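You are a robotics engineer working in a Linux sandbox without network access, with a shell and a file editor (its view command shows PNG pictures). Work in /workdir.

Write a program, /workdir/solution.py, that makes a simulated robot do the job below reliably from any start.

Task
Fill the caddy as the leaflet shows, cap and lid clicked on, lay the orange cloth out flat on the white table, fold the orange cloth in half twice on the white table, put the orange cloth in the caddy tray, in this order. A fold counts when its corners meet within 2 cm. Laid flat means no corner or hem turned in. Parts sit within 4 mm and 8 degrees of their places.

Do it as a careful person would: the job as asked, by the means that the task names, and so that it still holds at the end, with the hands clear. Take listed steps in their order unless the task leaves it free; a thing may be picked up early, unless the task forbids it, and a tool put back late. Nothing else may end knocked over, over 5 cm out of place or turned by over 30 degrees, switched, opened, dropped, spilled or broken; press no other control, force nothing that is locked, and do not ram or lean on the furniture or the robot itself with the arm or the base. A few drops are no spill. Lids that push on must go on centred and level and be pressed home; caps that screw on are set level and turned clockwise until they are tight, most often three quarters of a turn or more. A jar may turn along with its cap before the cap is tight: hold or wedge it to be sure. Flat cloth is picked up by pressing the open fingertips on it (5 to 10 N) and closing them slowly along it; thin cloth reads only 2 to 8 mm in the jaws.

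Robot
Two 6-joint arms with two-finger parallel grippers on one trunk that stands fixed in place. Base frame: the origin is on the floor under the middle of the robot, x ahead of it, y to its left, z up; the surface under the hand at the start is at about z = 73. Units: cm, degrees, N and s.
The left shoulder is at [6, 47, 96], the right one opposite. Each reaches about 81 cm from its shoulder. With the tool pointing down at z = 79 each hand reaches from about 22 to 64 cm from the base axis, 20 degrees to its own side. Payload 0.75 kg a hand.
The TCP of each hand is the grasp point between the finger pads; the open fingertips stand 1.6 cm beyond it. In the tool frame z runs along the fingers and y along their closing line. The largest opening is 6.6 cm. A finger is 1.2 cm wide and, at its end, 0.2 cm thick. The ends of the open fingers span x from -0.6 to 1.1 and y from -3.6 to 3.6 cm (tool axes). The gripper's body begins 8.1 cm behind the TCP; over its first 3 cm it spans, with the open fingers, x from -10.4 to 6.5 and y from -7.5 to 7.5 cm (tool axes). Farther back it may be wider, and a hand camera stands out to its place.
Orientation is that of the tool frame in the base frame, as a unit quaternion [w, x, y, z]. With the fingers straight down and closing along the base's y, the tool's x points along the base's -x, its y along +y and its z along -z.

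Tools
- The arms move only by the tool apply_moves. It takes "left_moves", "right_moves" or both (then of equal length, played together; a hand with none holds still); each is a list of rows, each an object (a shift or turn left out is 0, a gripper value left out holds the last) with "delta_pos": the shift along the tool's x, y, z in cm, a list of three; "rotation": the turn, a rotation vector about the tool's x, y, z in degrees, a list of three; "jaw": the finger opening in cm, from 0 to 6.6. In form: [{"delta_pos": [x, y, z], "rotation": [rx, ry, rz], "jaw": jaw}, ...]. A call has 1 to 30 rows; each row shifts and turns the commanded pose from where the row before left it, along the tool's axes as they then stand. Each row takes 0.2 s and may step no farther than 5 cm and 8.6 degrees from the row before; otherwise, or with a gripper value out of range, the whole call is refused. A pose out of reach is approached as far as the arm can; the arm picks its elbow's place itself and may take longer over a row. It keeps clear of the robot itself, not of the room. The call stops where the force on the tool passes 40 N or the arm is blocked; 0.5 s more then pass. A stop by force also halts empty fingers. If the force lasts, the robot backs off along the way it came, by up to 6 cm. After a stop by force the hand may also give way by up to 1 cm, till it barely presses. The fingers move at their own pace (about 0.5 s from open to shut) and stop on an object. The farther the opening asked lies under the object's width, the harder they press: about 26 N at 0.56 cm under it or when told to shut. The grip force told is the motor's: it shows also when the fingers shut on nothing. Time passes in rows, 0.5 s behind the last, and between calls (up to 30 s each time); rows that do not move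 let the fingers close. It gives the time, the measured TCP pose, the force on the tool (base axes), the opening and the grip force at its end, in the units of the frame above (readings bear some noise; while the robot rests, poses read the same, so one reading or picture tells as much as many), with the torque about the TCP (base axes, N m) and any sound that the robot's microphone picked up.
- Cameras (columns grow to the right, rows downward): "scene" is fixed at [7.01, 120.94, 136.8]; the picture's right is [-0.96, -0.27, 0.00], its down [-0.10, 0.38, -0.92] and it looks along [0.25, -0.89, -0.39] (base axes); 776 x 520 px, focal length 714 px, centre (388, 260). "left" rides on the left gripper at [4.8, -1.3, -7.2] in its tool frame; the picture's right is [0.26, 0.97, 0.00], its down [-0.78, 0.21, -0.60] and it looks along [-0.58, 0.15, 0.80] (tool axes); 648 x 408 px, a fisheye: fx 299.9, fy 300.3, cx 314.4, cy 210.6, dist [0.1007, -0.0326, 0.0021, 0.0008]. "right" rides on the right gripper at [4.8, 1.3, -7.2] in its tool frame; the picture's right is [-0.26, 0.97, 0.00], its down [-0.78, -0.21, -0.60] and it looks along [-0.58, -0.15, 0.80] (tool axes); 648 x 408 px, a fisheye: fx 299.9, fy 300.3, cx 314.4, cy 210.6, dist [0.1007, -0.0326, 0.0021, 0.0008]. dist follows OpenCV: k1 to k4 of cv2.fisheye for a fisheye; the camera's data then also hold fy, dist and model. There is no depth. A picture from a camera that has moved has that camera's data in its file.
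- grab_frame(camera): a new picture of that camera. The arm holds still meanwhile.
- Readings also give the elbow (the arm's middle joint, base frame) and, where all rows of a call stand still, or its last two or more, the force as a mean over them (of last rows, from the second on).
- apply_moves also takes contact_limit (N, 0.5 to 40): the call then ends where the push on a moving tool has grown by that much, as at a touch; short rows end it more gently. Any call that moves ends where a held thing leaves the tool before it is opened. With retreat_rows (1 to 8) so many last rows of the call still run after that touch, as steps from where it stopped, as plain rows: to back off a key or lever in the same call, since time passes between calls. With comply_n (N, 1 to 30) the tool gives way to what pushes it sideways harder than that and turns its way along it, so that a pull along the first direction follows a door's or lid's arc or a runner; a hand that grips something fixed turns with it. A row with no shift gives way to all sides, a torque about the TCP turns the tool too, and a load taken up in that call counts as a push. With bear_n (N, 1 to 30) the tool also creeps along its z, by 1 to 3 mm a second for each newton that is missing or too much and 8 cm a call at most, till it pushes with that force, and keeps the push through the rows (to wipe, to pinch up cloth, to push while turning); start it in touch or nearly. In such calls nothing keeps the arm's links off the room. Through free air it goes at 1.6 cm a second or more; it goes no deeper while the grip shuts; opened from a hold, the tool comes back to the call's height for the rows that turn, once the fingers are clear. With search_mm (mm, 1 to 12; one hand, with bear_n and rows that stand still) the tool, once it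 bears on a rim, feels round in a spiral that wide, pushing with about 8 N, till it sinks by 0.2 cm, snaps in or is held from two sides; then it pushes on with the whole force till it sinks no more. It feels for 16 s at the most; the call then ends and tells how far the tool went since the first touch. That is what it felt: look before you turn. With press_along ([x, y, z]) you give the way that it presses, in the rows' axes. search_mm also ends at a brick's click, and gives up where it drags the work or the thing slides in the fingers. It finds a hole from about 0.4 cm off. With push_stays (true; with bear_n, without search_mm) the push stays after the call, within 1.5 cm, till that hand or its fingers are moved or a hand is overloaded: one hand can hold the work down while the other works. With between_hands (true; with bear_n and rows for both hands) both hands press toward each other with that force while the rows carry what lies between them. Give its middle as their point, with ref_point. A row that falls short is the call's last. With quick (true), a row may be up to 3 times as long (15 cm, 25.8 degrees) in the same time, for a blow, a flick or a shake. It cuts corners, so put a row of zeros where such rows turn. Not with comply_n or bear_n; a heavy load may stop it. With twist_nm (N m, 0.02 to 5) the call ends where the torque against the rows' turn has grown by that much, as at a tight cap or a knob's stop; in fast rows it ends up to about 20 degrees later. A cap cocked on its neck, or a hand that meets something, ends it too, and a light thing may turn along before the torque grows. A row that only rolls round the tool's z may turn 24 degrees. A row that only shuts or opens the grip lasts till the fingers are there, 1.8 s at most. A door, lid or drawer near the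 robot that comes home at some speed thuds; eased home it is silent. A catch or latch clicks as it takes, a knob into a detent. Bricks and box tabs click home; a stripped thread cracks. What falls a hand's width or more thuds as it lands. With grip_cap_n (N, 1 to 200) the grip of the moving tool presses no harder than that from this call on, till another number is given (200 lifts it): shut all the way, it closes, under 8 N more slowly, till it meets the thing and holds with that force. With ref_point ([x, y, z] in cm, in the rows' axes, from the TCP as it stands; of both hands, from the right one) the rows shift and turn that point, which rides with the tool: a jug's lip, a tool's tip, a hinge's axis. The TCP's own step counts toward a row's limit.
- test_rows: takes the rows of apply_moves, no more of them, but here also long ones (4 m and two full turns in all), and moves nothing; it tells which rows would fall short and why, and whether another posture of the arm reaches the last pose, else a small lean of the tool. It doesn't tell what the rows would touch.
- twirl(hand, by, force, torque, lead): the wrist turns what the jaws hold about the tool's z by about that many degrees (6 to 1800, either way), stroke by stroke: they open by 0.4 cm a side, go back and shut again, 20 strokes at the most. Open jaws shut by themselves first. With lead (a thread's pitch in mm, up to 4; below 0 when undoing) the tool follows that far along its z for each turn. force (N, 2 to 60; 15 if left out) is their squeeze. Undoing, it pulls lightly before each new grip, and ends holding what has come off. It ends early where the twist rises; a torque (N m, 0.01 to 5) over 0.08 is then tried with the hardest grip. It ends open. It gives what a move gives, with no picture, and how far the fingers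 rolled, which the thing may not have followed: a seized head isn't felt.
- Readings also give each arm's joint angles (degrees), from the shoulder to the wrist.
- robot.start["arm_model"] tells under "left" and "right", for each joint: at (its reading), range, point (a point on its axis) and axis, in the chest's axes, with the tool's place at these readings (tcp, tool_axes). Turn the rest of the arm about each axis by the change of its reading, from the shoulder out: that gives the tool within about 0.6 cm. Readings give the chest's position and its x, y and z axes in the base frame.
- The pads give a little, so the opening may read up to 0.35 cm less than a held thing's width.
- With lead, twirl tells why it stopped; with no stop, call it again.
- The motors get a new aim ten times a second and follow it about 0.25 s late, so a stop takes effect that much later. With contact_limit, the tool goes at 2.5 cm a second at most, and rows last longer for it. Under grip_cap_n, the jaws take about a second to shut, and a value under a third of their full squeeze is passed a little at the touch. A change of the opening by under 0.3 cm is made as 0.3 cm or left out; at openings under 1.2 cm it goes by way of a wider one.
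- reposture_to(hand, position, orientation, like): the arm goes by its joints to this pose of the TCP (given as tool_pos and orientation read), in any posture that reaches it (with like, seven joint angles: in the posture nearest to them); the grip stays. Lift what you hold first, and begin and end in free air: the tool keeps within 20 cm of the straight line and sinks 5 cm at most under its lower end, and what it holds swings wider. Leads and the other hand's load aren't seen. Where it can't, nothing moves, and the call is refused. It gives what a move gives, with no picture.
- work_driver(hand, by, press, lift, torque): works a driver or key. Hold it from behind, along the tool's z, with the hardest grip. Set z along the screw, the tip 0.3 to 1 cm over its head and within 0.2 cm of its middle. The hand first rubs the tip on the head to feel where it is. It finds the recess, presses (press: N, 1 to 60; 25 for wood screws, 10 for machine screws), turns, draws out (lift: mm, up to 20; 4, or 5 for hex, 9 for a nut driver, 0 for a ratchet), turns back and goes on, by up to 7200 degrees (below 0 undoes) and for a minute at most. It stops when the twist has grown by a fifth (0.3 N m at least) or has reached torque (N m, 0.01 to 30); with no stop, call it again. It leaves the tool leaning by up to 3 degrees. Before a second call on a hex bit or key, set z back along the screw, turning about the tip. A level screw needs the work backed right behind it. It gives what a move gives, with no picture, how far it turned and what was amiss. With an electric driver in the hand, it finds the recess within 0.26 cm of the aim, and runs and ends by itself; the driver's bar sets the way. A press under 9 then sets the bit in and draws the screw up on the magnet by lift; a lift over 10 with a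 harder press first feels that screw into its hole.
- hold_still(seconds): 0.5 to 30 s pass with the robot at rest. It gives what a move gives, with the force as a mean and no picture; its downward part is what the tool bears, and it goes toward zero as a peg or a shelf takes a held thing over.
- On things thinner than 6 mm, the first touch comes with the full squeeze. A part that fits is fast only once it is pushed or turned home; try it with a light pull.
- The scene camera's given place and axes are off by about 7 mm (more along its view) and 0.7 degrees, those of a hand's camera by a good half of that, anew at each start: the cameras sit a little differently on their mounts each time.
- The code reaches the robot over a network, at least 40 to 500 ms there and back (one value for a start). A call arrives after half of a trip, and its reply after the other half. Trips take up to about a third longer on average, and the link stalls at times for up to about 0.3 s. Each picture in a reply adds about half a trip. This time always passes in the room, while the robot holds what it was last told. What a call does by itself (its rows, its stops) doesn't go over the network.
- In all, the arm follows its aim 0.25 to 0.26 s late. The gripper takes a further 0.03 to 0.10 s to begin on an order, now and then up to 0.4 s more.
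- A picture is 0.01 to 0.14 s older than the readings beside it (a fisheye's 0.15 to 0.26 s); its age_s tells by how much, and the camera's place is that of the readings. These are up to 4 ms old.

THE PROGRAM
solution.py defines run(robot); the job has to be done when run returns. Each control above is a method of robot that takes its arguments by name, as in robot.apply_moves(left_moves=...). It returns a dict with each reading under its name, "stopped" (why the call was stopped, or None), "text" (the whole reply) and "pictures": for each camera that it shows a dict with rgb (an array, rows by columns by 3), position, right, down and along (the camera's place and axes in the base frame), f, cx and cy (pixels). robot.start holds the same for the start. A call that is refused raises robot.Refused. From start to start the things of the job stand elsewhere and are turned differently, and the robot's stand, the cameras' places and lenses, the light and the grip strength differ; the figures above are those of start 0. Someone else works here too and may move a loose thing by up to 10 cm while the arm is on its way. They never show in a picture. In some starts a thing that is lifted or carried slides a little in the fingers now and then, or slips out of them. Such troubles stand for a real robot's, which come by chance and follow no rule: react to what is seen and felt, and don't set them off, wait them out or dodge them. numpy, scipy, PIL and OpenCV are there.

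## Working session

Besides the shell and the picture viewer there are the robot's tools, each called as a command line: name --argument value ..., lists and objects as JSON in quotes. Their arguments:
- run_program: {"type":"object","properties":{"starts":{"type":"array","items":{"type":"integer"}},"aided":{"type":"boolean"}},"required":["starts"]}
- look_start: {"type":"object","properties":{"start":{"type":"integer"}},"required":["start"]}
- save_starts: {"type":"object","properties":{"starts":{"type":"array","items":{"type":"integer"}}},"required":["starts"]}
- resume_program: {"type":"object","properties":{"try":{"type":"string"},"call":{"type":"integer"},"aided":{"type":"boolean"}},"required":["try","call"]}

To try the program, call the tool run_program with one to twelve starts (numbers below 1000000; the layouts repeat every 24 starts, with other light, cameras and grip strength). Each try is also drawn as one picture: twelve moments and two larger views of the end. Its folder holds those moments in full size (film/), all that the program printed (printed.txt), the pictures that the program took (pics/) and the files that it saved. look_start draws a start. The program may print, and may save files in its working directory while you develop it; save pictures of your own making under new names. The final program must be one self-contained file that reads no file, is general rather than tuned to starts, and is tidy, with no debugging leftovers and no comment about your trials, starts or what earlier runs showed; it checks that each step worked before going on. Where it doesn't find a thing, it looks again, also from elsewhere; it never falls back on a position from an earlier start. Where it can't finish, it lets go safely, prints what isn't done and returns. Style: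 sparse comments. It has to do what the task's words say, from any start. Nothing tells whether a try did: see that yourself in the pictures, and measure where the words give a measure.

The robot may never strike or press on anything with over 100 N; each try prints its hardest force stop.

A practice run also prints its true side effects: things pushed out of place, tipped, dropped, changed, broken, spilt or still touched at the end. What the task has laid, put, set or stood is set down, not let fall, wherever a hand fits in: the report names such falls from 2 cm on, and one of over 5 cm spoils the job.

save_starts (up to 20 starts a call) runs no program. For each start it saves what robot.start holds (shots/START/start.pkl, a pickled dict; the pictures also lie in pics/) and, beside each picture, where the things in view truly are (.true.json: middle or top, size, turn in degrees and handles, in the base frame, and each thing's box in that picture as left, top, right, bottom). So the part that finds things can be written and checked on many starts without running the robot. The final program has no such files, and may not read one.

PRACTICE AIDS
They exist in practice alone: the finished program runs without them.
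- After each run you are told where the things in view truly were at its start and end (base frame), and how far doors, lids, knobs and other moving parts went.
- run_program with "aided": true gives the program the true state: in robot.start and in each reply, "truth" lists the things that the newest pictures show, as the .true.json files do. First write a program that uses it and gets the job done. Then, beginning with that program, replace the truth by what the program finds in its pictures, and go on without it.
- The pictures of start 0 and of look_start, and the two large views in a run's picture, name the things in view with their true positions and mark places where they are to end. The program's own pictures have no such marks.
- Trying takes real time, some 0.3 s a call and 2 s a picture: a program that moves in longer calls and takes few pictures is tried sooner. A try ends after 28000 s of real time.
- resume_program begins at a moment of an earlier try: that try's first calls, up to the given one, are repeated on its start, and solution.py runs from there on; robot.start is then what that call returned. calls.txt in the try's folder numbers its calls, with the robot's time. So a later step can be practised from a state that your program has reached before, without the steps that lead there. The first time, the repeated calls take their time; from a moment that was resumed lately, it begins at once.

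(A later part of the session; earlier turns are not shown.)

```bash
cd /workdir; cut -c1-200 runs/059_start110/notes.txt
```

```text
VARIANT {'INSET': 5.5, 'ROUNDS': 1, 'STOW': 1}
254    slide0 [38.6  1.6 73. ] [-74.9   3.5 -12.1] | 
256    slide1 [36.   7.3 73.2] [43.6 10.7  6.4] | 
ROOM 24.7 -15.18 45.0
263 SURVEY 1 area 0.52 open 0.50 [30.6 21.4 73.2 23.9 -4.4 73.3 24.3 -5.3 73.6 29.9 21.1 73.3] [ 0.8  1.  26.2 26.7 27.  27.4]  t 77
263    box 28.29 x 13.72 fill 0.969 | 
267    slide0 [33.6  6.6 73.1] [ 0.4 12.8  0.1] | 
269    slide1 [39.2  6.2 73.2] [-0.4 13.4 -2.3] | 
272 SURVEY 2 area 0.52 open 0.51 [39.2 22.3 73.2 26.  -1.  73.3 26.2 -1.9 73.5 38.3 22.2 73.3] [ 0.9  0.9 26.3 26.8 27.  27.5]  t 134
272    box 28.56 x 13.65 fill 0.970 | 
RESULT False
274 SURVEY 3 area 0.52 open 0.51 [39.2 22.3 73.2 26.  -1.  73.3 26.2 -1.9 73.5 38.3 22.2 73.3] [ 0.9  0.9 26.3 26.8 27.  27.5]  t 138
274    box 28.50 x 13.59 fill 0.976 | 
STOW False
END [ -5.6   47.4    0.01 -19.35  24.42   0.08 -19.17  23.51   0.27  -6.51  47.32   0.12] [ 0.9  0.9 26.3 26.8 27.  27.5] 138
```

```bash
cd /workdir && ls && wc -l src/*.py exp/*.py && cat mk.sh
```

```text
exp
mk.sh
old
pics
runs
shots
solution.py
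src
src_bak10
src_bak12
src_bak13
src_bak14
src_bak15
src_bak16
start0
tmp
    80 src/a_core.py
   135 src/b_view.py
   355 src/c_models.py
   318 src/d_arm.py
   150 src/e_cell.py
   144 src/f_sheet.py
   512 src/g_cloth.py
   200 src/h_fold.py
   317 src/i_fill.py
    29 exp/c1.py
    24 exp/c2.py
    58 exp/c3.py
    22 exp/c4.py
    32 exp/c5.py
    51 exp/clothlog.py
    74 exp/common.py
    17 exp/e1.py
    17 exp/e2.py
    26 exp/e3.py
    51 exp/f1.py
    43 exp/f2.py
    45 exp/f3.py
    51 exp/f4.py
    83 exp/f5.py
    65 exp/f6.py
   105 exp/f7.py
    19 exp/f8.py
    19 exp/g1.py
    22 exp/h1.py
    38 exp/h2.py
    37 exp/j1.py
    30 exp/k1.py
    24 exp/k2.py
    21 exp/k3.py
    66 exp/m1.py
    30 exp/n1.py
    12 exp/p1.py
    14 exp/p2.py
    19 exp/q1.py
    33 exp/scoop.py
  3388 total
#!/bin/bash
# usage: mk.sh file...  -> solution.py
cd /workdir; cat "$@" > solution.py; python3 -m py_compile solution.py && rm -rf __pycache__ && wc -l solution.py
```

```bash
cd /workdir && cat src/h_fold.py
```

```text
# ---------------------------------------------------------------- folding it and putting it away

class Folding(Spreading):
    FOLD, TAUT = 13.0, 12.9  # the fold's distance from the corners, and the length of a taut half
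    SLACK, INSET, LEAN = 1.0, 5.5, (40, 35, 10)

    def sighted(self, hem, target):
        """Where the corner that a hem is carried to lies now."""
        sheet = Sheet([hem.arm.look()], level=TABLE + hem.level + 0.15 * hem.layers)
        for way, other in ((hem.inward, -hem.along), (-hem.along, hem.inward)) if sheet.found else ():
            edge = sheet.edge_from(target - 3 * way - np.arange(1.5, 4, 0.25)[:, None] * other, way)
            target = target if edge is None else target + (edge - 3) * way
        self.note_step('land %s' % hem.arm.side[0], target.round(1))
        return target

    def turn_over(self, hems, targets, out):
        """Draws hems out by a shift, then peels the cloth up till its corners come to lie on the targets.

        Gives whether they lie smooth; None if it gave up.
        """
        if not self.take(hems):
            return None
        targets, layers = [target + out for target in targets], hems[0].layers

        def poses(angle, slack, twist=0.0, risen=1.0, drawn=1.0):
            """The hands at an angle about the fold, or on their way there."""
            goals = {}
            for hem, target in zip(hems, targets):
                ahead, z = (self.TAUT + 0.4 * (layers > 1) - hem.depth - slack) * toward(angle)
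                p = target + (hem.inset + (0.2 if layers > 1 else -0.25)) * hem.along + (ahead - self.FOLD) * hem.inward
                p += (1 - risen) * (hem.pin + drawn * out - p)
                lean = 8 + risen * np.interp(angle, (30, 45, 80), self.LEAN) if layers > 1 else min(8 + 7 * risen, 5 * (p[0] - 27))
                goals[hem.arm] = hem.pose(p, (0.3 * layers + z) * (0.2 + 0.8 * max(risen, 0) ** 0.8), -lean, *hem.bearing(risen, twist))
            return parted(goals, 0.7)

        def through(shares, drawn=1.0):
            way = [poses(80, 1.0, 18, risen, drawn) for risen in shares]
            self.cell.go({hem.arm: [goals[hem.arm] for goals in way] for hem in hems}, step=2.2, rest=1)
            return self.holding(hems)

        def put_back(shares):
            self.note_step('LEFT BEHIND')
            through([*shares, 0.1, 0], 0)
            self.cell.play({hem.arm: hem.combing(-1) for hem in hems})

        if not through((0, 0.15, 0.3, 0.6, 1)):
            return put_back([0.6, 0.3])
        for angle, slack, twist in ((45, 0.55, 8), (30, 0, 0)):
            if layers == 1 or twist:
                targets = [self.sighted(hem, target) for hem, target in zip(hems, targets)]
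            self.cell.creep(poses(angle, slack, twist), 1.0)
            self.note_step('over', [tip_of(q).round(1) for q in poses(angle, slack, twist).values()])
        slack = self.SLACK / layers
        self.cell.creep(poses(15, 0.7 * slack), 1.0)
        landing = poses(6, slack)
        for share in (0.8, 1):
            self.cell.go({arm: [raised(arm.aim, share * min(0, tip_of(q)[2] - arm.tip[2]))] for arm, q in landing.items()}, step=0.6)
        self.note_step('down', [tip_of(q).round(1) for q in landing.values()])
        self.cell.play({hem.arm: hem.drawing_off(slack) if layers > 1 else hem.combing(1, slack) for hem in hems})
        self.note_step('released')
        self.middle = np.mean([target + SIDE / 4 * (hem.along - hem.inward) for hem, target in zip(hems, targets)], 0)
        return targets

    def slide(self, arm, start, goal, yaw, by=0.0):
        """Stands the open fingertips on the folded cloth, slides them to a point and turns them by an angle."""
        def on_way(share, z):
            return arm.eased(tip_pose(at(start + share * (goal - start), z), yaw + share * by, 12 * toward(yaw + share * by)), 0.5)

        self.cell.park(*[other for other in self.cell.arms if other is not arm])
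        arm.go(on_way(0, 90), on_way(0, TABLE + 4.5), step=4.8, jaw=6.6)
        arm.creep(on_way(0, TABLE + 1.5), 0.9)
        arm.press(12, rest=4)
        self.note_step('slide0', arm.tip.round(1), arm.now[3:].round(1))
        z, steps = tip_of(arm.aim)[2], int(max(norm(goal - start) / 0.7, abs(by) / 6.5)) + 2
        self.cell.press({arm: arm.rows([on_way(min(1, k / steps), z) for k in range(1, steps + 2)])}, 12)
        self.cell.press({arm: arm.rows([arm.aim + np.r_[s * (goal - arm.tip[:2]), 0, 0, 0, 0] for s in (0.4, 0.8, 1.1, 1.1)])}, 12)
        self.note_step('slide1', arm.tip.round(1), arm.now[3:].round(1))
        arm.go(raised(arm.aim, 2), raised(arm.aim, 7), step=1.5)
        self.middle = goal

    def folded(self, sheet, length, slack=0.0):
        """Whether the outline is that of an evenly folded cloth."""
        a, b, c, _ = box_of(sheet)
        short, long = sorted((norm(b - a), norm(c - a)))
        self.note_step('box %.2f x %.2f fill %.3f' % (long, short, sheet.area / short / long))
        return (-2.2 - slack < long - length < 1.8 + slack and -2 - slack < short - SIDE / 2 < 1.5 + slack
                and sheet.area > 0.82 * short * long)

    def far_hems(self, sheet):
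        """The far hems and the near corners of the flat cloth, if it lies well and both hands can take hold."""
        near_right, near_left, far_right, far_left = in_order(sheet.quad()[0])
        inward = unit(near_left + near_right - far_left - far_right)
        hems = [Hem(arm, sheet, corner, arm.sign * across(inward), inward, inset=2.8)
                for arm, corner in zip(self.cell.arms, (far_left, far_right))]
        for hem in hems:
            hem.facing = heading(hem.along)
        placed = abs(sheet.middle[1] - self.centre_for(SIDE)) < 5 and sheet.middle[0] < self.front + 20
        return placed and inward[0] < -0.95 and self.plan(hems) and (hems, [near_left, near_right])

    def first_fold(self):
        hems, targets = self.lay_flat(self.far_hems)
        out = max(0.5, max(self.front + 1.5, 28) - min(target[0] for target in targets))
        corners = self.turn_over(hems, targets, -out * hems[0].inward)
        self.doubtful = corners and corners[0][0]
        smooth = corners and all(self.groom(hem.arm, corner, unit(hem.along - hem.inward), 2, 3) < 2.6
                                 for hem, corner in zip(hems, corners))
        self.note_step('FOLD1', smooth)
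        return smooth

    def way_to_place(self, corner, target):
        """The shift that brings the folded cloth's right end to where the left hand can stand nearly upright on it."""
        x = max(self.front + 2.5, 28.5) + max(0, corner[0] - target[0] - 1)
        y = next((y for y in np.arange(-8, 0, 0.5) if self.left.spare(tip_pose(vec(x + self.INSET, y, TABLE - 1), 0, (4, 0))) > 1), 0)
        return vec(x, max(y - 0.5, self.right_end + 5)) - corner

    def second_fold(self):
        """Slides the folded cloth to where the left hand can turn its right end over like a page."""
        depths, slides = [3.5, 4.2, 3.2], 0
        while depths and slides < 4:
            sheet = self.survey()
            corner, target, spine, _ = box_of(sheet)
            inward, shift = unit(target - corner), self.way_to_place(corner, target)
            if not self.folded(sheet, SIDE, 0.6 * bool(slides)) or inward[1] < 0.9:
                return False
            hem = Hem(self.left, sheet, corner, unit(spine - corner), inward, layers=2)
            hem.facing = heading(hem.along)
            if (min(corner[0], target[0]) > self.front + 0.5 and np.abs(shift).max() < 4
                    and self.plan([hem]) and abs(hem.stance.pitch) + abs(hem.stance.skew) <= 12 + 4 * slides):
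                short = min(1.5, self.groom(self.left, corner, unit(inward + hem.along), 2, 1, 1.0))
                hem.wanted = self.INSET, depths.pop(0) + 0.4 * short
                corners = self.turn_over([hem], [target], vec(0, 0))
                self.note_step('FOLD2', bool(corners))
                if corners:
                    return all(self.groom(self.left, corners[0] + ahead * hem.along, unit(side * hem.along - inward), 4, 2, smooth) < 2.6
                               for ahead, side, smooth in ((0, 1, 1.0), (SIDE / 2, -1, 1.7)))
            else:
                self.slide(self.left, sheet.middle, sheet.middle + shift + capped(shift, 1.0), 0)
                slides, self.doubtful = slides + 1, None
        return False

    def stow(self, hem, length):
        """Takes the cloth by its last fold and trails it over the tray's wall."""
        arm, inward = hem.arm, hem.inward
        self.cell.park(self.left)
        self.cell.find_caddy(arm)
        caddy = self.cell.caddy
        turned = wrap(caddy.yaw + 90 - heading(inward))
        if not self.take([hem]):
            return
        x, start = hem.inset - hem.wanted[0] + 0.5, arm.tip[:2]
        side = caddy.world([x, caddy.local(arm.tip)[1], 0])[:2] - start
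        arm.go(*[hem.pose(start - out * inward + share * side, z, 8, share * (turned - hem.stance.skew))
                 for out, z, share in ((1, 3, 0), (2, 8, 0.1), (3, 10.5, 0.6), (5, 10, 1.1))], step=2)
        self.note_step('stow up')
        end, turned = max(-6.5, 6.3 - length + hem.depth), turned - hem.stance.skew
        for ahead, z in ((min(20, caddy.local(arm.tip)[1] - 4), 7), (9, 6.5), (1, 5.5), (max(end - 1, -7), 4)):
            self.middle = arm.tip[:2] + (0, 5)
            if not self.holding([hem]):
                return
            arm.go(hem.pose(caddy.world([x, ahead, 0]), z, 25, turned, 14), step=2.2)
            self.note_step('trail')
        arm.creep(hem.pose(caddy.world([x, end, 0]), 2.4, 25, turned, 14), 0.8)
        self.note_step('stow down', caddy.local(arm.tip))
        self.let_go([hem], -toward(caddy.yaw + 90) / 2)

    def in_tray(self):
        """The cloth's outline if it lies in the tray."""
        view = self.cell.look_from(self.right, self.right.viewing(self.cell.caddy.origin, 32, 0))
        sheet, caddy = Sheet([view], level=TABLE + 1.2), self.cell.caddy.seen_in(view, 1.5, 0.7)
        caddy = caddy if caddy and caddy.share > 0.5 else self.cell.caddy
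        if sheet.found:
            outline, self.middle = (sheet.outline - caddy.origin[:2]) @ caddy.R[:2, :2], sheet.middle
            self.note_step('landed in tray', outline.min(0), outline.max(0), caddy.share if caddy is not self.cell.caddy else 0)
            return sheet if np.abs(outline).max() < Caddy.HALF + 1 else None

    def put_away(self):
        for attempt in range(6):
            sheet = self.survey()
            if not self.folded(sheet, SIDE / 2, 0.4):
                return False
            corner, loose, other, _ = box_of(sheet)
            hem = Hem(self.right, sheet, corner, unit(other - corner), unit(loose - corner), 0, 4, inset=norm(other - corner) / 2, depth=3.0)
            hem.facing = heading(hem.along)
            if self.plan([hem]) and abs(hem.stance.pitch) + abs(hem.stance.skew) <= 16 + 8 * attempt:
                self.stow(hem, norm(loose - corner))
                sheet = self.in_tray()
                if sheet:
                    return self.folded(sheet, SIDE / 2, 1.5)
            else:
                goal = vec(max(self.front + 9.5, 35), max(self.right_end + 12, 2))
                self.slide(self.left, sheet.middle, goal, 0)
        return False

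    def finish(self):
        for _ in range(10):
            if self.first_fold() and self.second_fold() and self.put_away():
                return
        raise Trouble('the cloth would not fold evenly')
```

```bash
cd /workdir && cat src/g_cloth.py
```

```text
# ---------------------------------------------------------------- taking hold of the cloth

Stance = collections.namedtuple('Stance', 'cost q shut skew pitch opening')


class Grip:
    """A hand's hold near a corner of the cloth. along leads from the corner along an edge, inward away from that edge.

    skew is how far the fingers' closing line is turned for the sake of reach, spin how far the cloth is turned once lifted.
    """

    def __init__(self, arm, sheet, corner, along, inward, spin=0.0, layers=1):
        self.arm, self.sheet, self.corner, self.along, self.inward = arm, sheet, corner, along, inward
        self.spin, self.layers, self.stance, self.facing = spin, layers, None, -45 * arm.sign

    def follow(self, sheet, within):
        if sheet.found:
            seen = sheet.corner_near(self.corner, within)
            self.sheet, self.corner = sheet, seen.p if seen else self.corner

    def stances(self, balls, front, attempt):
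        """Poses on the table that are within reach and clear of the balls, near the one chosen before if there is one."""
        arm, stances = self.arm, []
        balls = sunk(balls[np.linalg.norm(balls[:, :2] - self.corner, axis=1) < 28], 0, 4)
        spare, room = (0.4, 0.5) if self.stance else (1.0, 0.9)
        for skew in self.SKEWS:
            closing = self.closing() + skew
            middle, opening, misfit = self.place(toward(closing), attempt)
            if misfit > 7 or middle[0] - opening / 2 * abs(toward(closing)[0]) < front + 0.3:
                continue
            for yaw in (arm.yaw_at(middle, closing + s) for s in (-90, 90)):
                twist = abs(self.hanging_yaw(yaw, skew) - self.facing)
                if twist > 150 or self.stance and abs(yaw - self.stance.q[3]) > 35:
                    continue
                for pitch in range(-36, 37, 4):
                    q, shut = (tip_pose(at(middle + shift * toward(closing), TABLE), yaw, pitch * toward(yaw) + roll * toward(closing))
                               for shift, roll in ((0, self.roll(opening, attempt)),
                                                   (self.pull(opening), self.roll(0, attempt) + self.DEFLECTION)))
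                    if (all(arm.spare(raised(p, -1)) > spare for p in (q, shut))
                            and min(clearance(q, opening, balls), clearance(shut, 0, balls)) > room):
                        stances.append(Stance(misfit + 0.025 * abs(pitch) + 0.02 * abs(skew) + 0.006 * twist,
                                              q, shut, skew, pitch, opening))
        return stances

    def hanging_yaw(self, yaw, skew):
        return yaw + self.spin

    def line(self):
        return toward(self.closing() + self.stance.skew)

    def rolled(self, q, by, shift=0.0):
        return tip_pose(tip_of(q) + at(shift * self.line(), 0), q[3], q[4:] + by * self.line())

    def roll(self, gap, attempt):
        return 0.0

    def pull(self, opening):
        return 0.0

    def pinned(self):
        return None

    def shutting(self, shares, attempt):
        """Rows that narrow the opening to shares of what it is."""
        arm, q = self.arm, self.arm.aim
        actual = (arm.now[4:] - self.stance.pitch * toward(self.stance.q[3])) @ self.line()
        poses = [self.rolled(q, self.roll(arm.gap * s, attempt) + self.DEFLECTION * (1 - s) - actual, self.pull(arm.gap) * (1 - s))
                 for s in shares]
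        return [dict(row, jaw=float(arm.gap * s)) for row, s in zip(arm.rows(poses), shares)]

    def chewing(self):
        """Rows that twist the shut fingers to and fro, which flattens a stiff roll of cloth between them."""
        q = self.arm.aim
        return self.arm.rows([tip_pose(tip_of(q), q[3] + by, q[4:]) for by in (8, 16, 8, 0, -8, -16, -8, 0, 0)], 0)


class Pinch(Grip):
    """Both fingertips stand on the cloth, at least a margin inside its outline, and gather its top layer."""
    SKEWS, FORCE, PARTING, DEFLECTION = range(-90, 90, 15), 8, 4.5, 0

    def __init__(self, *args, margin=0.7, **more):
        super().__init__(*args, **more)
        self.margin = margin

    def closing(self):
        return heading(self.along)

    def place(self, line, attempt):
        opening = 4.0 + 0.5 * attempt
        middles = self.corner + np.moveaxis(np.mgrid[-9:9.1:0.25, -9:9.1:0.25], 0, -1).reshape(-1, 2)
        inside = np.min([self.sheet.depth(middles + s * (opening / 2 + 0.1) * line + t * across(line))
                         for s in (-1, 1) for t in (-0.5, 0.5)], axis=0)
        costs = np.linalg.norm(middles - self.corner - self.along, axis=1) + 5 * np.maximum(self.margin + 0.2 * attempt - inside, 0)
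        return middles[costs.argmin()], opening, costs.min() - 1.5 * (self.margin - 0.7)


class Hem(Grip):
    """One finger pins the cloth while the other, on the table, pushes its edge up between them."""
    SKEWS, FORCE, PARTING, DEFLECTION, THICK, MARGIN = range(-40, 41, 10), 14, 1.7, 2, 0.11, 1.0

    def __init__(self, *args, inset=1.7, depth=2.3, **more):
        super().__init__(*args, **more)
        self.wanted, self.inset, self.depth, self.level, self.pin = (inset, depth), inset, depth, 0.0, None

    def closing(self):
        return heading(self.inward)

    def hanging_yaw(self, yaw, skew):
        return yaw - skew + self.spin

    def roll(self, gap, attempt):
        """The lean that keeps the outer finger on the table while the inner one stands on the cloth."""
        return min(7.0, math.degrees(self.THICK * self.layers / max(gap, 1.6))) + (0, -1.5, 2)[attempt]

    def pull(self, opening):
        """How far the hand moves inward as it shuts. More than keeps the inner finger still takes the lower layers too."""
        return opening * {1: 0.5, 2: 0.6, 4: 0.72}[self.layers]

    def to_edge(self, pin, line):
        steps = np.arange(0, 6, 0.05)
        inside = np.max([self.sheet.depth(pin - steps[:, None] * line + t * across(line)) for t in (-0.6, 0, 0.6)], 0)
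        return steps[np.argmax(np.r_[inside[:-1] < 0, True])]

    def place(self, line, attempt):
        inset, depth = self.wanted
        pins = self.corner + depth * self.inward + np.arange(inset, inset + 5, 0.2)[:, None] * self.along
        k = int(np.argmax(self.sheet.depth(pins) > 1.0))
        opening = self.to_edge(pins[k], line) + self.MARGIN
        return pins[k] - opening / 2 * line, opening, 2 + 0.2 * k if 2.4 < opening < 6.3 else math.inf

    def pinned(self):
        """Notes which point of the cloth the inner finger stands on. Gives the shift that the hand needs, if any."""
        arm, line, opening = self.arm, self.line(), self.stance.opening
        self.level = 0.6 * (arm.tip[2] - TABLE - 0.1 * self.layers)
        self.follow(Sheet(*self.sheet.groups, [arm.look()], level=arm.tip[2]), 1.5)
        self.pin = arm.tip[:2] + opening / 2 * line
        self.depth, self.inset = (self.pin - self.corner) @ self.inward, (self.pin - self.corner) @ self.along
        margin, aside = opening - self.to_edge(self.pin, line), max(self.wanted[0] - self.inset, 0)
        self.margin_note = margin
        if abs(margin - self.MARGIN) > 0.75 or aside > 0.7:
            return capped((margin - self.MARGIN) * line + aside * self.along, 1.5)

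    def bearing(self, share, twist):
        """The turn and the pitch on the way over. The twist brings the target into the camera's view."""
        turned = twist * np.sign(across(self.along) @ self.inward) - self.stance.skew
        return share * turned, self.stance.pitch + share * (6 * (self.layers == 1) - self.stance.pitch)

    def combing(self, sign, more=0.0):
        """Rows that let a hem go and comb it down with the rear finger, inward or, with a negative sign, outward."""
        q, way = self.arm.now, sign * self.inward
        stroke, last = (self.depth + 1.5 + more) * (way - 0.2 * self.along), (q[4:] @ toward(q[3])) * toward(q[3]) + 10 * way
        shares, gaps = (0, 0.05, 0.15, 0.3, 0.45, 0.6, 0.75, 0.9, 1, 1, 1), (1, 1.5, 2.2, 3) + (4,) * 7
        heights = TABLE + self.level + 0.2 * self.layers + vec(1.1, 1.1, 1.0, 0.9, 0.9, 0.9, 0.9, 0.9, 0.9, 2, 5)
        return self.arm.tracing([tip_pose(at(tip_of(q)[:2] + share * stroke, z), q[3], q[4:] + min(1, k / 4) * (last - q[4:]))
                                 for k, (share, z) in enumerate(zip(shares, heights))], gaps)

    def drawing_off(self, more):
        """Rows that lift the upper one of the leaning fingers and draw the lower one out from under the hem."""
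        q, length = self.arm.now, self.depth + 0.5 + more
        upward = axes(q)[:, 1] * np.sign(axes(q)[2, 1])
        way = [(0, 0, gap) for gap in (1.2, 2.4, 3.6, 3.6)] + [(ahead, 0, 3.6) for ahead in np.linspace(0.6, length, 6)]
        way += [(length + 0.5, up, 3.6) for up in (2, 5)]
        return self.arm.tracing([q + np.r_[at(ahead * self.inward, up) + gap / 2 * upward, 0, 0, 0] for ahead, up, gap in way],
                                [gap for _, _, gap in way])

    def pose(self, p, z, lean, turned=0.0, pitch=None):
        """The hand over a point, leaned inward and turned from the way it took hold, and pitched as the reach asks."""
        yaw, line = self.stance.q[3] + turned, toward(self.closing() + self.stance.skew + turned)
        wanted = self.stance.pitch if pitch is None else pitch
        poses = [tip_pose(at(p, TABLE + self.level + z), yaw, lean * line + pitch * toward(yaw))
                 for pitch in sorted(range(-40, 41, 2), key=lambda pitch: abs(pitch - wanted))]
        return next((q for q in poses if self.arm.spare(q) > 0.7), max(poses, key=self.arm.spare))


class Wipe(Grip):
    """One finger pins the cloth some way inward of a point while the other, opening just above it, strokes over that point."""
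    SKEWS, FORCE, DEFLECTION = range(-30, 31, 15), 8, 0

    def __init__(self, arm, point, inward):
        super().__init__(arm, None, point, None, inward)

    def closing(self):
        return heading(self.inward)

    def place(self, line, attempt):
        return self.corner + 1.2 * line, 6.2, 0

    def stances(self, balls, front, attempt):
        self.facing = self.arm.aim[3]
        return super().stances(balls, front - 4, attempt)

    def roll(self, gap, attempt):
        return -4.0

    def pull(self, opening):
        return opening / 2 - 0.3

    def opening(self):
        actual = (self.arm.now[4:] - self.stance.pitch * toward(self.stance.q[3])) @ self.line()
        gaps = np.r_[np.linspace(0.6, self.stance.opening, 9), self.stance.opening]
        poses = [self.rolled(self.arm.aim, self.roll(gap, 0) - actual, -self.pull(gap)) for gap in gaps]
        return [dict(row, jaw=float(gap)) for row, gap in zip(self.arm.rows(poses), gaps)]


class Handling:
    def __init__(self, cell):
        self.cell, self.left, self.right = cell, cell.left, cell.right
        self.middle, self.front = vec(46, cell.caddy.origin[1] + 26), None

    def survey(self):
        """The cloth's outline from high up, with both hands clear of it."""
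        for attempt in range(4):
            target = at(np.clip(self.middle, (36, -14), (50, 14)), TABLE)
            self.cell.go({arm: [raised(arm.aim, max(0, 82 - arm.aim[2])), arm.viewing(target, 48, -85 * arm.sign, (0, -7 * arm.sign))]
                          for arm in self.cell.arms}, step=4.8, jaw=6.6, rest=1)
            self.views = [[self.right.look()]]
            sheet = Sheet(*self.views)
            if not sheet.whole or self.front is None:
                self.views.insert(0, [self.left.look()])
                sheet = Sheet(*self.views)
            if self.front is None:
                self.front, _, self.right_end, self.left_end = self.cell.free_table(sum(self.views, self.cell.views))
            if sheet.found and (sheet.whole or attempt):
                self.middle = sheet.middle
                return sheet
            self.middle = sheet.middle if sheet.found else vec(40, (-14, 14, 0, 0)[attempt])
        raise Trouble('the cloth was not found')

    def plan(self, grips, held=(), attempt=0):
        """Chooses the grips' stances so that the hands also keep clear of each other. Tells whether there are any."""
        balls, options = np.vstack([self.cell.obstacles()] + [hand_balls(grip.arm.now) for grip in held]), []
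        for grip in grips:
            options.append(grip.stances(balls, self.front, attempt))
            if not options[-1]:
                return False
        costs = sum(np.ix_(*[[stance.cost for stance in stances] for stances in options]))
        if len(grips) > 1:
            opened = np.array([sunk(hand_balls(stance.q), -3, 0, 3) for stance in options[1]])
            shut = np.array([hand_balls(stance.shut) for stance in options[1]])
            room = np.array([np.minimum(clearance(stance.q, stance.opening, opened), clearance(stance.shut, 0, shut))
                             for stance in options[0]])
            costs = costs + np.where(room > 0.5, 0.5 * np.maximum(2 - room, 0), math.inf)
        if costs.min() == math.inf:
            return False
        for grip, stances, k in zip(grips, options, np.unravel_index(costs.argmin(), costs.shape)):
            grip.stance = stances[k]
        return True

    def hover(self, grips):
        ways = {}
        for grip in grips:
            over = grip.arm.eased(raised(grip.stance.q, 7))
            ways[grip.arm] = [grip.arm.eased(raised(over, np.clip(grip.arm.aim[2] - over[2], 0, 9))), over]
        self.cell.go(ways, step=4.8, jaw=4.5, rest=1)

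    def close(self, grips, attempt):
        """Stands the open fingertips down, presses and shuts them slowly, with all hands at once."""
        cell = self.cell
        poses = {grip.arm: grip.stance.q for grip in grips}
        cell.go({arm: [raised(q, 3.2)] for arm, q in poses.items()}, jaw={grip.arm: grip.stance.opening for grip in grips})
        cell.creep({arm: raised(q, 0.9) for arm, q in poses.items()}, 0.7, False)
        for grip in grips:
            for tries_left in (2, 1, 0):
                grip.arm.press(grip.FORCE + attempt, rest=4)
                shift = grip.pinned()
                if shift is None or not tries_left:
                    break
                self.note_step('repin', shift, grip.margin_note)
                q = tip_pose(grip.arm.tip + at(shift, 0), grip.stance.q[3], grip.stance.q[4:])
                grip.arm.creep(raised(grip.arm.now, 1.2), 0.7, False)
                grip.arm.creep(raised(q, 1.2), 0.7, False)
                grip.arm.creep(raised(q, 0.2), 0.5, False)
        for _ in range(3):
            shares = np.r_[np.linspace(1, 0, int(max(arm.gap for arm in poses) / 0.45) + 2)[1:], 0, 0]
            stopped = cell.press({grip.arm: grip.shutting(shares, attempt) for grip in grips},
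                                 float(np.mean([grip.FORCE for grip in grips])) + attempt)
            if stopped in (None, 'out of reach'):
                break
        if stopped:
            cell.play({arm: [{'jaw': 0.0}] * 3 for arm in poses})
        thick = [grip for grip in grips if grip.arm.gap > 0.42 and grip.layers < 4]
        if thick:
            self.note_step('chew')
        if thick and cell.press({grip.arm: grip.chewing() for grip in thick}, 6):
            cell.play({arm: [{'jaw': 0.0}] * 2 for arm in poses})

    def wipe(self, arm, point, inward):
        grip = Wipe(arm, point, inward)
        if self.plan([grip]):
            start = grip.stance.shut
            arm.go(arm.eased(raised(start, np.clip(arm.aim[2] - start[2], 4, 16))), raised(start, 3.5), step=4.8, jaw=0.6)
            arm.creep(raised(start, 1), 0.7, False)
            arm.press(grip.FORCE, rest=5)
            self.note_step('wipe0', point.round(1), grip.stance.skew, grip.stance.pitch)
            self.cell.press({arm: grip.opening()}, grip.FORCE)
            arm.go(raised(arm.aim, 2), raised(arm.aim, 5), step=2)
        else:
            self.note_step('no wipe')

    def groom(self, arm, corner, inward, layers, rounds, smooth=0.6):
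        """Strokes the top layer out toward a corner till it lies smooth. Gives how far in it is still creased."""
        self.cell.park(*[other for other in self.cell.arms if other is not arm])
        for k in range(rounds + 1):
            arm.go(raised(arm.aim, max(0, TABLE + 6 - arm.tip[2])),
                   arm.eased(arm.viewing(at(corner + 3 * inward, TABLE), 21, -45 * arm.sign)), step=4.8, jaw=6.6, rest=1)
            sheet = Sheet([arm.look()], level=TABLE + 0.1 + 0.12 * layers)
            if not sheet.found:
                return SIDE
            seen = sheet.corner_near(corner, 2.5) or sheet.corner_near(corner, 4.5)
            corner = seen.p if seen and abs(seen.angle - 90) < 20 else corner
            creased = sheet.creased(corner, inward)
            self.note_step('landed %s %d' % (arm.side[0], k), corner.round(1), bool(seen), 'creased', creased)
            if k == rounds or creased < max(smooth, (0, 1.4, 2, 2)[k] + 0.5 * (k > 0 and layers > 2)):
                return creased
            way = toward(heading(inward) + (0, 20, -20)[k])
            for back in np.arange(math.ceil(max(0, 1.414 * creased - 3.3) / 3.3), -1, -1) * 3.3:
                self.wipe(arm, corner + back * way, way)

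    def take(self, grips):
        """Looks closely and takes hold; a hand that misses tries again. Tells whether all hands hold the cloth."""
        held, empty = [], grips
        for attempt in range(3):
            self.hover(empty)
            expected = [grip.corner for grip in empty]
            for grip in empty:
                grip.follow(Sheet(*self.views, [grip.arm.look()], level=TABLE + 0.15 * grip.layers), 3.0)
            moved = max(norm(grip.corner - corner) for grip, corner in zip(empty, expected))
            if not self.plan(empty, held, attempt):
                self.note_step('no plan' if attempt or moved > 1.8 else 'old plan', moved)
                if attempt or moved > 1.8:
                    break
            self.close(empty, attempt)
            for grip in empty:
                self.note_grasp(grip, attempt)
            held = [grip for grip in grips if 0.07 < grip.arm.gap < 1.6]
            empty = [grip for grip in grips if grip not in held]
            if not empty:
                return True
            self.cell.go({grip.arm: [raised(grip.arm.aim, 2)] for grip in empty}, jaw=2.0)
        self.let_go(held, vec(0, 0))
        return False

    def holding(self, grips):
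        return all(grip.arm.gap > 0.07 for grip in grips)

    def let_go(self, grips, away):
        """Opens a little and draws the fingers back along themselves, then up."""
        if grips:
            self.cell.play({grip.arm: [{'jaw': float(j), 'delta_pos': [0, 0, -0.002]} for j in np.linspace(1, grip.PARTING, 3)]
                            for grip in grips})
            self.cell.go({grip.arm: [raised(grip.arm.aim + np.r_[at(out * away, 0) - back * axes(grip.arm.aim)[:, 2], 0, 0, 0], up)
                                     for back, out, up in ((1, 0.9, 0), (2.5, 1.5, 0.5), (2.5, 1.5, 4.5))] for grip in grips}, step=1.5)

    def note_grasp(self, *a):
        pass

    def note_step(self, *a):
        pass


# ---------------------------------------------------------------- laying it out

class Spreading(Handling):
    def __init__(self, cell):
        super().__init__(cell)
        self.doubtful, self.hems_only, self.lifts, self.chance = None, False, 0, np.random.default_rng(1)

    def centre_for(self, width):
        """Where along the table a cloth of some width is within both hands' reach and clear of other things."""
        low, high = self.right_end + width / 2 + (6.5 if width < 31 else 9), self.left_end - width / 2 - 4
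        return float(np.clip(1, low, high)) if low < high else (low + high) / 2

    def pairs(self, sheet, daring, stuck=False):
        """Grips for both hands to lift the cloth by, the likeliest first."""
        options, share = [], sheet.area / SIDE ** 2
        for a, b in itertools.permutations(sheet.corners, 2):
            length, line, edge = norm(b.p - a.p), unit(b.p - a.p), sheet.between(a, b)
            stray = np.abs((edge - a.p) @ across(line)).max()
            doubtful = self.doubtful is not None and max(abs(c.p[0] - self.doubtful) for c in (a, b)) < 6
            if share > 0.4 and 16 < length < SIDE + 2.5 and stray < 2.5 and len(edge) * sheet.STEP < 1.3 * length:
                score = (2 + (0.15 if share > 0.62 else 0.04) * min(length - 26, 0) + 0.4 * (a.trueness + b.trueness)
                         - 0.1 * stray - (0.35 if share > 0.62 else 1) * doubtful)
                ends = [(a, line, across(line)), (b, -line, across(line))]
            elif length > 11 and a.index < b.index:
                score = (length / 40 - 0.35 * doubtful
                         + sum(0.2 * np.clip((130 - c.angle) / 40, 0, 1) - 0.06 * min(c.blunt, 2) for c in (a, b)))
                ends = [(c, c.sides[0], across(c.sides[0])) if c.runs[0] > c.runs[1] else (c, c.sides[1], -across(c.sides[1]))
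                        for c in (a, b)]
            else:
                continue
            options.append((score + 0.15 * abs(line[1]) + daring * self.chance.normal(), ends))

        def grip(arm, hems, spin, corner, *ways):
            if hems and (self.hems_only or share > (0.62 if corner.trueness > 0.3 else 0.86)):
                return Hem(arm, sheet, corner.p, *ways, spin)
            return Pinch(arm, sheet, corner.p, *ways, spin, margin=3.0 if stuck and corner.angle > 70 else 0.7)

        choices = [(score + hems * (0.6 if share > 0.9 else 0.01), hems, sorted(ends, key=lambda end: -end[0].p[1]))
                   for score, ends in sorted(options, key=lambda option: -option[0])[:8]
                   for hems in {False, self.hems_only or share > 0.62}]
        for _, hems, ends in sorted(choices, key=lambda choice: -choice[0]):
            for a, b in (ends, ends[::-1]):
                spin = wrap(90 - heading(a[0].p - b[0].p))
                if abs(spin) < 105:
                    yield [grip(arm, hems, spin, *end) for arm, end in zip(self.cell.arms, (a, b))]

    def abreast(self, grips, span, x, z):
        """Poses of both hands that hold the cloth across the table, leaned apart as far as they need to be."""
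        y = self.centre_for(span + 3.5)
        return parted({g.arm: g.arm.tip_at(vec(x, y + g.arm.sign * span / 2, TABLE + z), g.hanging_yaw(g.stance.q[3], g.stance.skew))
                       for g in grips}, 2)

    def carry(self, grips, span, way, step=3.0):
        poses = [self.abreast(grips, span, self.front + x, z) for x, z in way]
        return self.cell.go({grip.arm: [p[grip.arm] for p in poses] for grip in grips}, step) is None and self.holding(grips)

    def lift(self, grips, span):
        """Raises both hands and turns them about their middle till they are abreast."""
        goals, start = self.abreast(grips, span, self.front + 7, 30), (self.left.tip + self.right.tip) / 2
        shift, ways = sum(map(tip_of, goals.values())) / 2 - start, {}
        for grip in grips:
            q, ways[grip.arm] = grip.arm.aim, []
            for share, z in ((0, 8), (0.25, 18), (0.5, 24), (0.75, 28)):
                R = turn([0, 0, share * grip.spin])
                tip = at(start + share * shift + R @ (grip.arm.tip - start), grip.arm.tip[2] + z)
                ways[grip.arm].append(tip_pose(tip, q[3] + share * grip.spin, R[:2, :2] @ q[4:]))
            ways[grip.arm].append(goals[grip.arm])
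        self.cell.go(ways)

    def spread(self, grips):
        """Lifts the cloth, draws it taut, and trails it over the table's edge, which wipes it smooth."""
        span = norm((self.left.tip - self.right.tip)[:2]) - 0.5
        self.lift(grips, span)
        while span < 35 and self.holding(grips):
            wanted = span + 2.2
            self.carry(grips, wanted, [(7, 30)])
            span = min(wanted, norm(self.left.tip - self.right.tip) + 0.5)
            if wanted - span > 0.7:
                span -= 1.1
                break
        self.note_step('taut', span)
        end = np.interp(span, (28, 32), (SIDE - 0.6, 22))
        if self.holding(grips) and self.carry(grips, span, [(-4, 30), (-4, 30), (-4, 30), (-4, 13)], 2.5):
            self.note_step('hang')
            if self.carry(grips, span, [(8, 10), (end - 8, 5.5), (end - 2.5, 2)]):
                span += 1.5
            self.carry(grips, span, [(end, 0.8)], 1.5)
            self.note_step('laid')
        else:
            self.carry(grips, span, [(4, 28), (end - 4, 1)])
        self.doubtful, self.middle = self.front + end, vec(self.front + 16, self.centre_for(span + 3.5))
        self.let_go(grips, vec(1, 0))

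    def shake_out(self, sheet):
        """Lifts the cloth by one corner and trails it across the middle of the table."""
        corners = sorted(sheet.corners, key=lambda c: c.angle + 15 * self.chance.normal())
        grips = [(Hem if self.hems_only else Pinch)(arm, sheet, c.p, c.sides[0], across(c.sides[0]))
                 for c in corners for arm in sorted(self.cell.arms, key=lambda arm: -arm.sign * c.p[1])]
        grip = next((grip for grip in grips if self.plan([grip])), None)
        if grip is None:
            return False
        arm, y = grip.arm, self.centre_for(26)
        self.cell.park(*[other for other in self.cell.arms if other is not arm])
        if not self.take([grip]):
            return False
        way = [arm.tip_at(vec(self.front + x, y + arm.sign * side, TABLE + z))
               for x, side, z in ((16, -13, 38), (16, -12, 31), (14, 0, 17), (13, 8, 4), (13, 9, 0.6))]
        arm.go(raised(arm.aim, 8), raised(arm.aim, 22), *way)
        self.let_go([grip], vec(0, arm.sign))
        self.doubtful, self.middle = None, vec(self.front + 15, y)
        return True

    def is_flat(self, sheet, slack=0.0):
        corners, stray = sheet.quad()
        if stray > 1.5 + slack or sheet.area < (0.96 - 0.05 * slack) * SIDE ** 2:
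            return False
        sides, diagonals = (np.linalg.norm(corners - np.roll(corners, k, 0), axis=1) for k in (1, 2))
        return (sides.min() > SIDE - 1.9 - slack and (sides + np.roll(sides, 2)).min() > 2 * SIDE - 3.4 - slack
                and diagonals.min() > 1.414 * SIDE - 2.4 - slack
                and corners[:, 0].min() > self.front - 1.2)

    def tidied(self, sheet):
        """A cloth that lies nearly flat, with its corners stroked out."""
        if sheet.quad()[1] > 3 or sheet.area < 0.88 * SIDE ** 2:
            return sheet
        near_right, near_left, far_right, far_left = box_of(sheet)
        for arm, corner in ((self.left, far_left), (self.left, near_left), (self.right, near_right), (self.right, far_right)):
            self.groom(arm, corner, unit(sheet.middle - corner), 1, 2)
        return self.survey()

    def lay_flat(self, ready):
        """Lifts and lays the cloth till it lies flat and ready(sheet) gives something, which is returned."""
        areas = []
        for lift in range(30 - self.lifts):
            sheet = self.tidied(self.survey())
            areas.append(sheet.area / SIDE ** 2)
            result = self.is_flat(sheet, min(1.3, 0.3 + 0.5 * sum(area > 0.9 for area in areas[:-1]))) and ready(sheet)
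            if result:
                return result
            self.lifts += 1
            stuck = len(areas) > 2 and 0.42 < min(areas[-3:]) and max(areas[-3:]) < 0.56
            grips = next((pair for pair in self.pairs(sheet, min(0.03 * lift, 0.3), stuck) if self.plan(pair)), None)
            if grips and self.take(grips):
                self.spread(grips)
                areas, self.hems_only = [] if stuck else areas, False
            elif not grips and self.shake_out(sheet):
                self.hems_only = False
            else:
                self.hems_only = not self.hems_only
        raise Trouble('the cloth would not lie flat')
```

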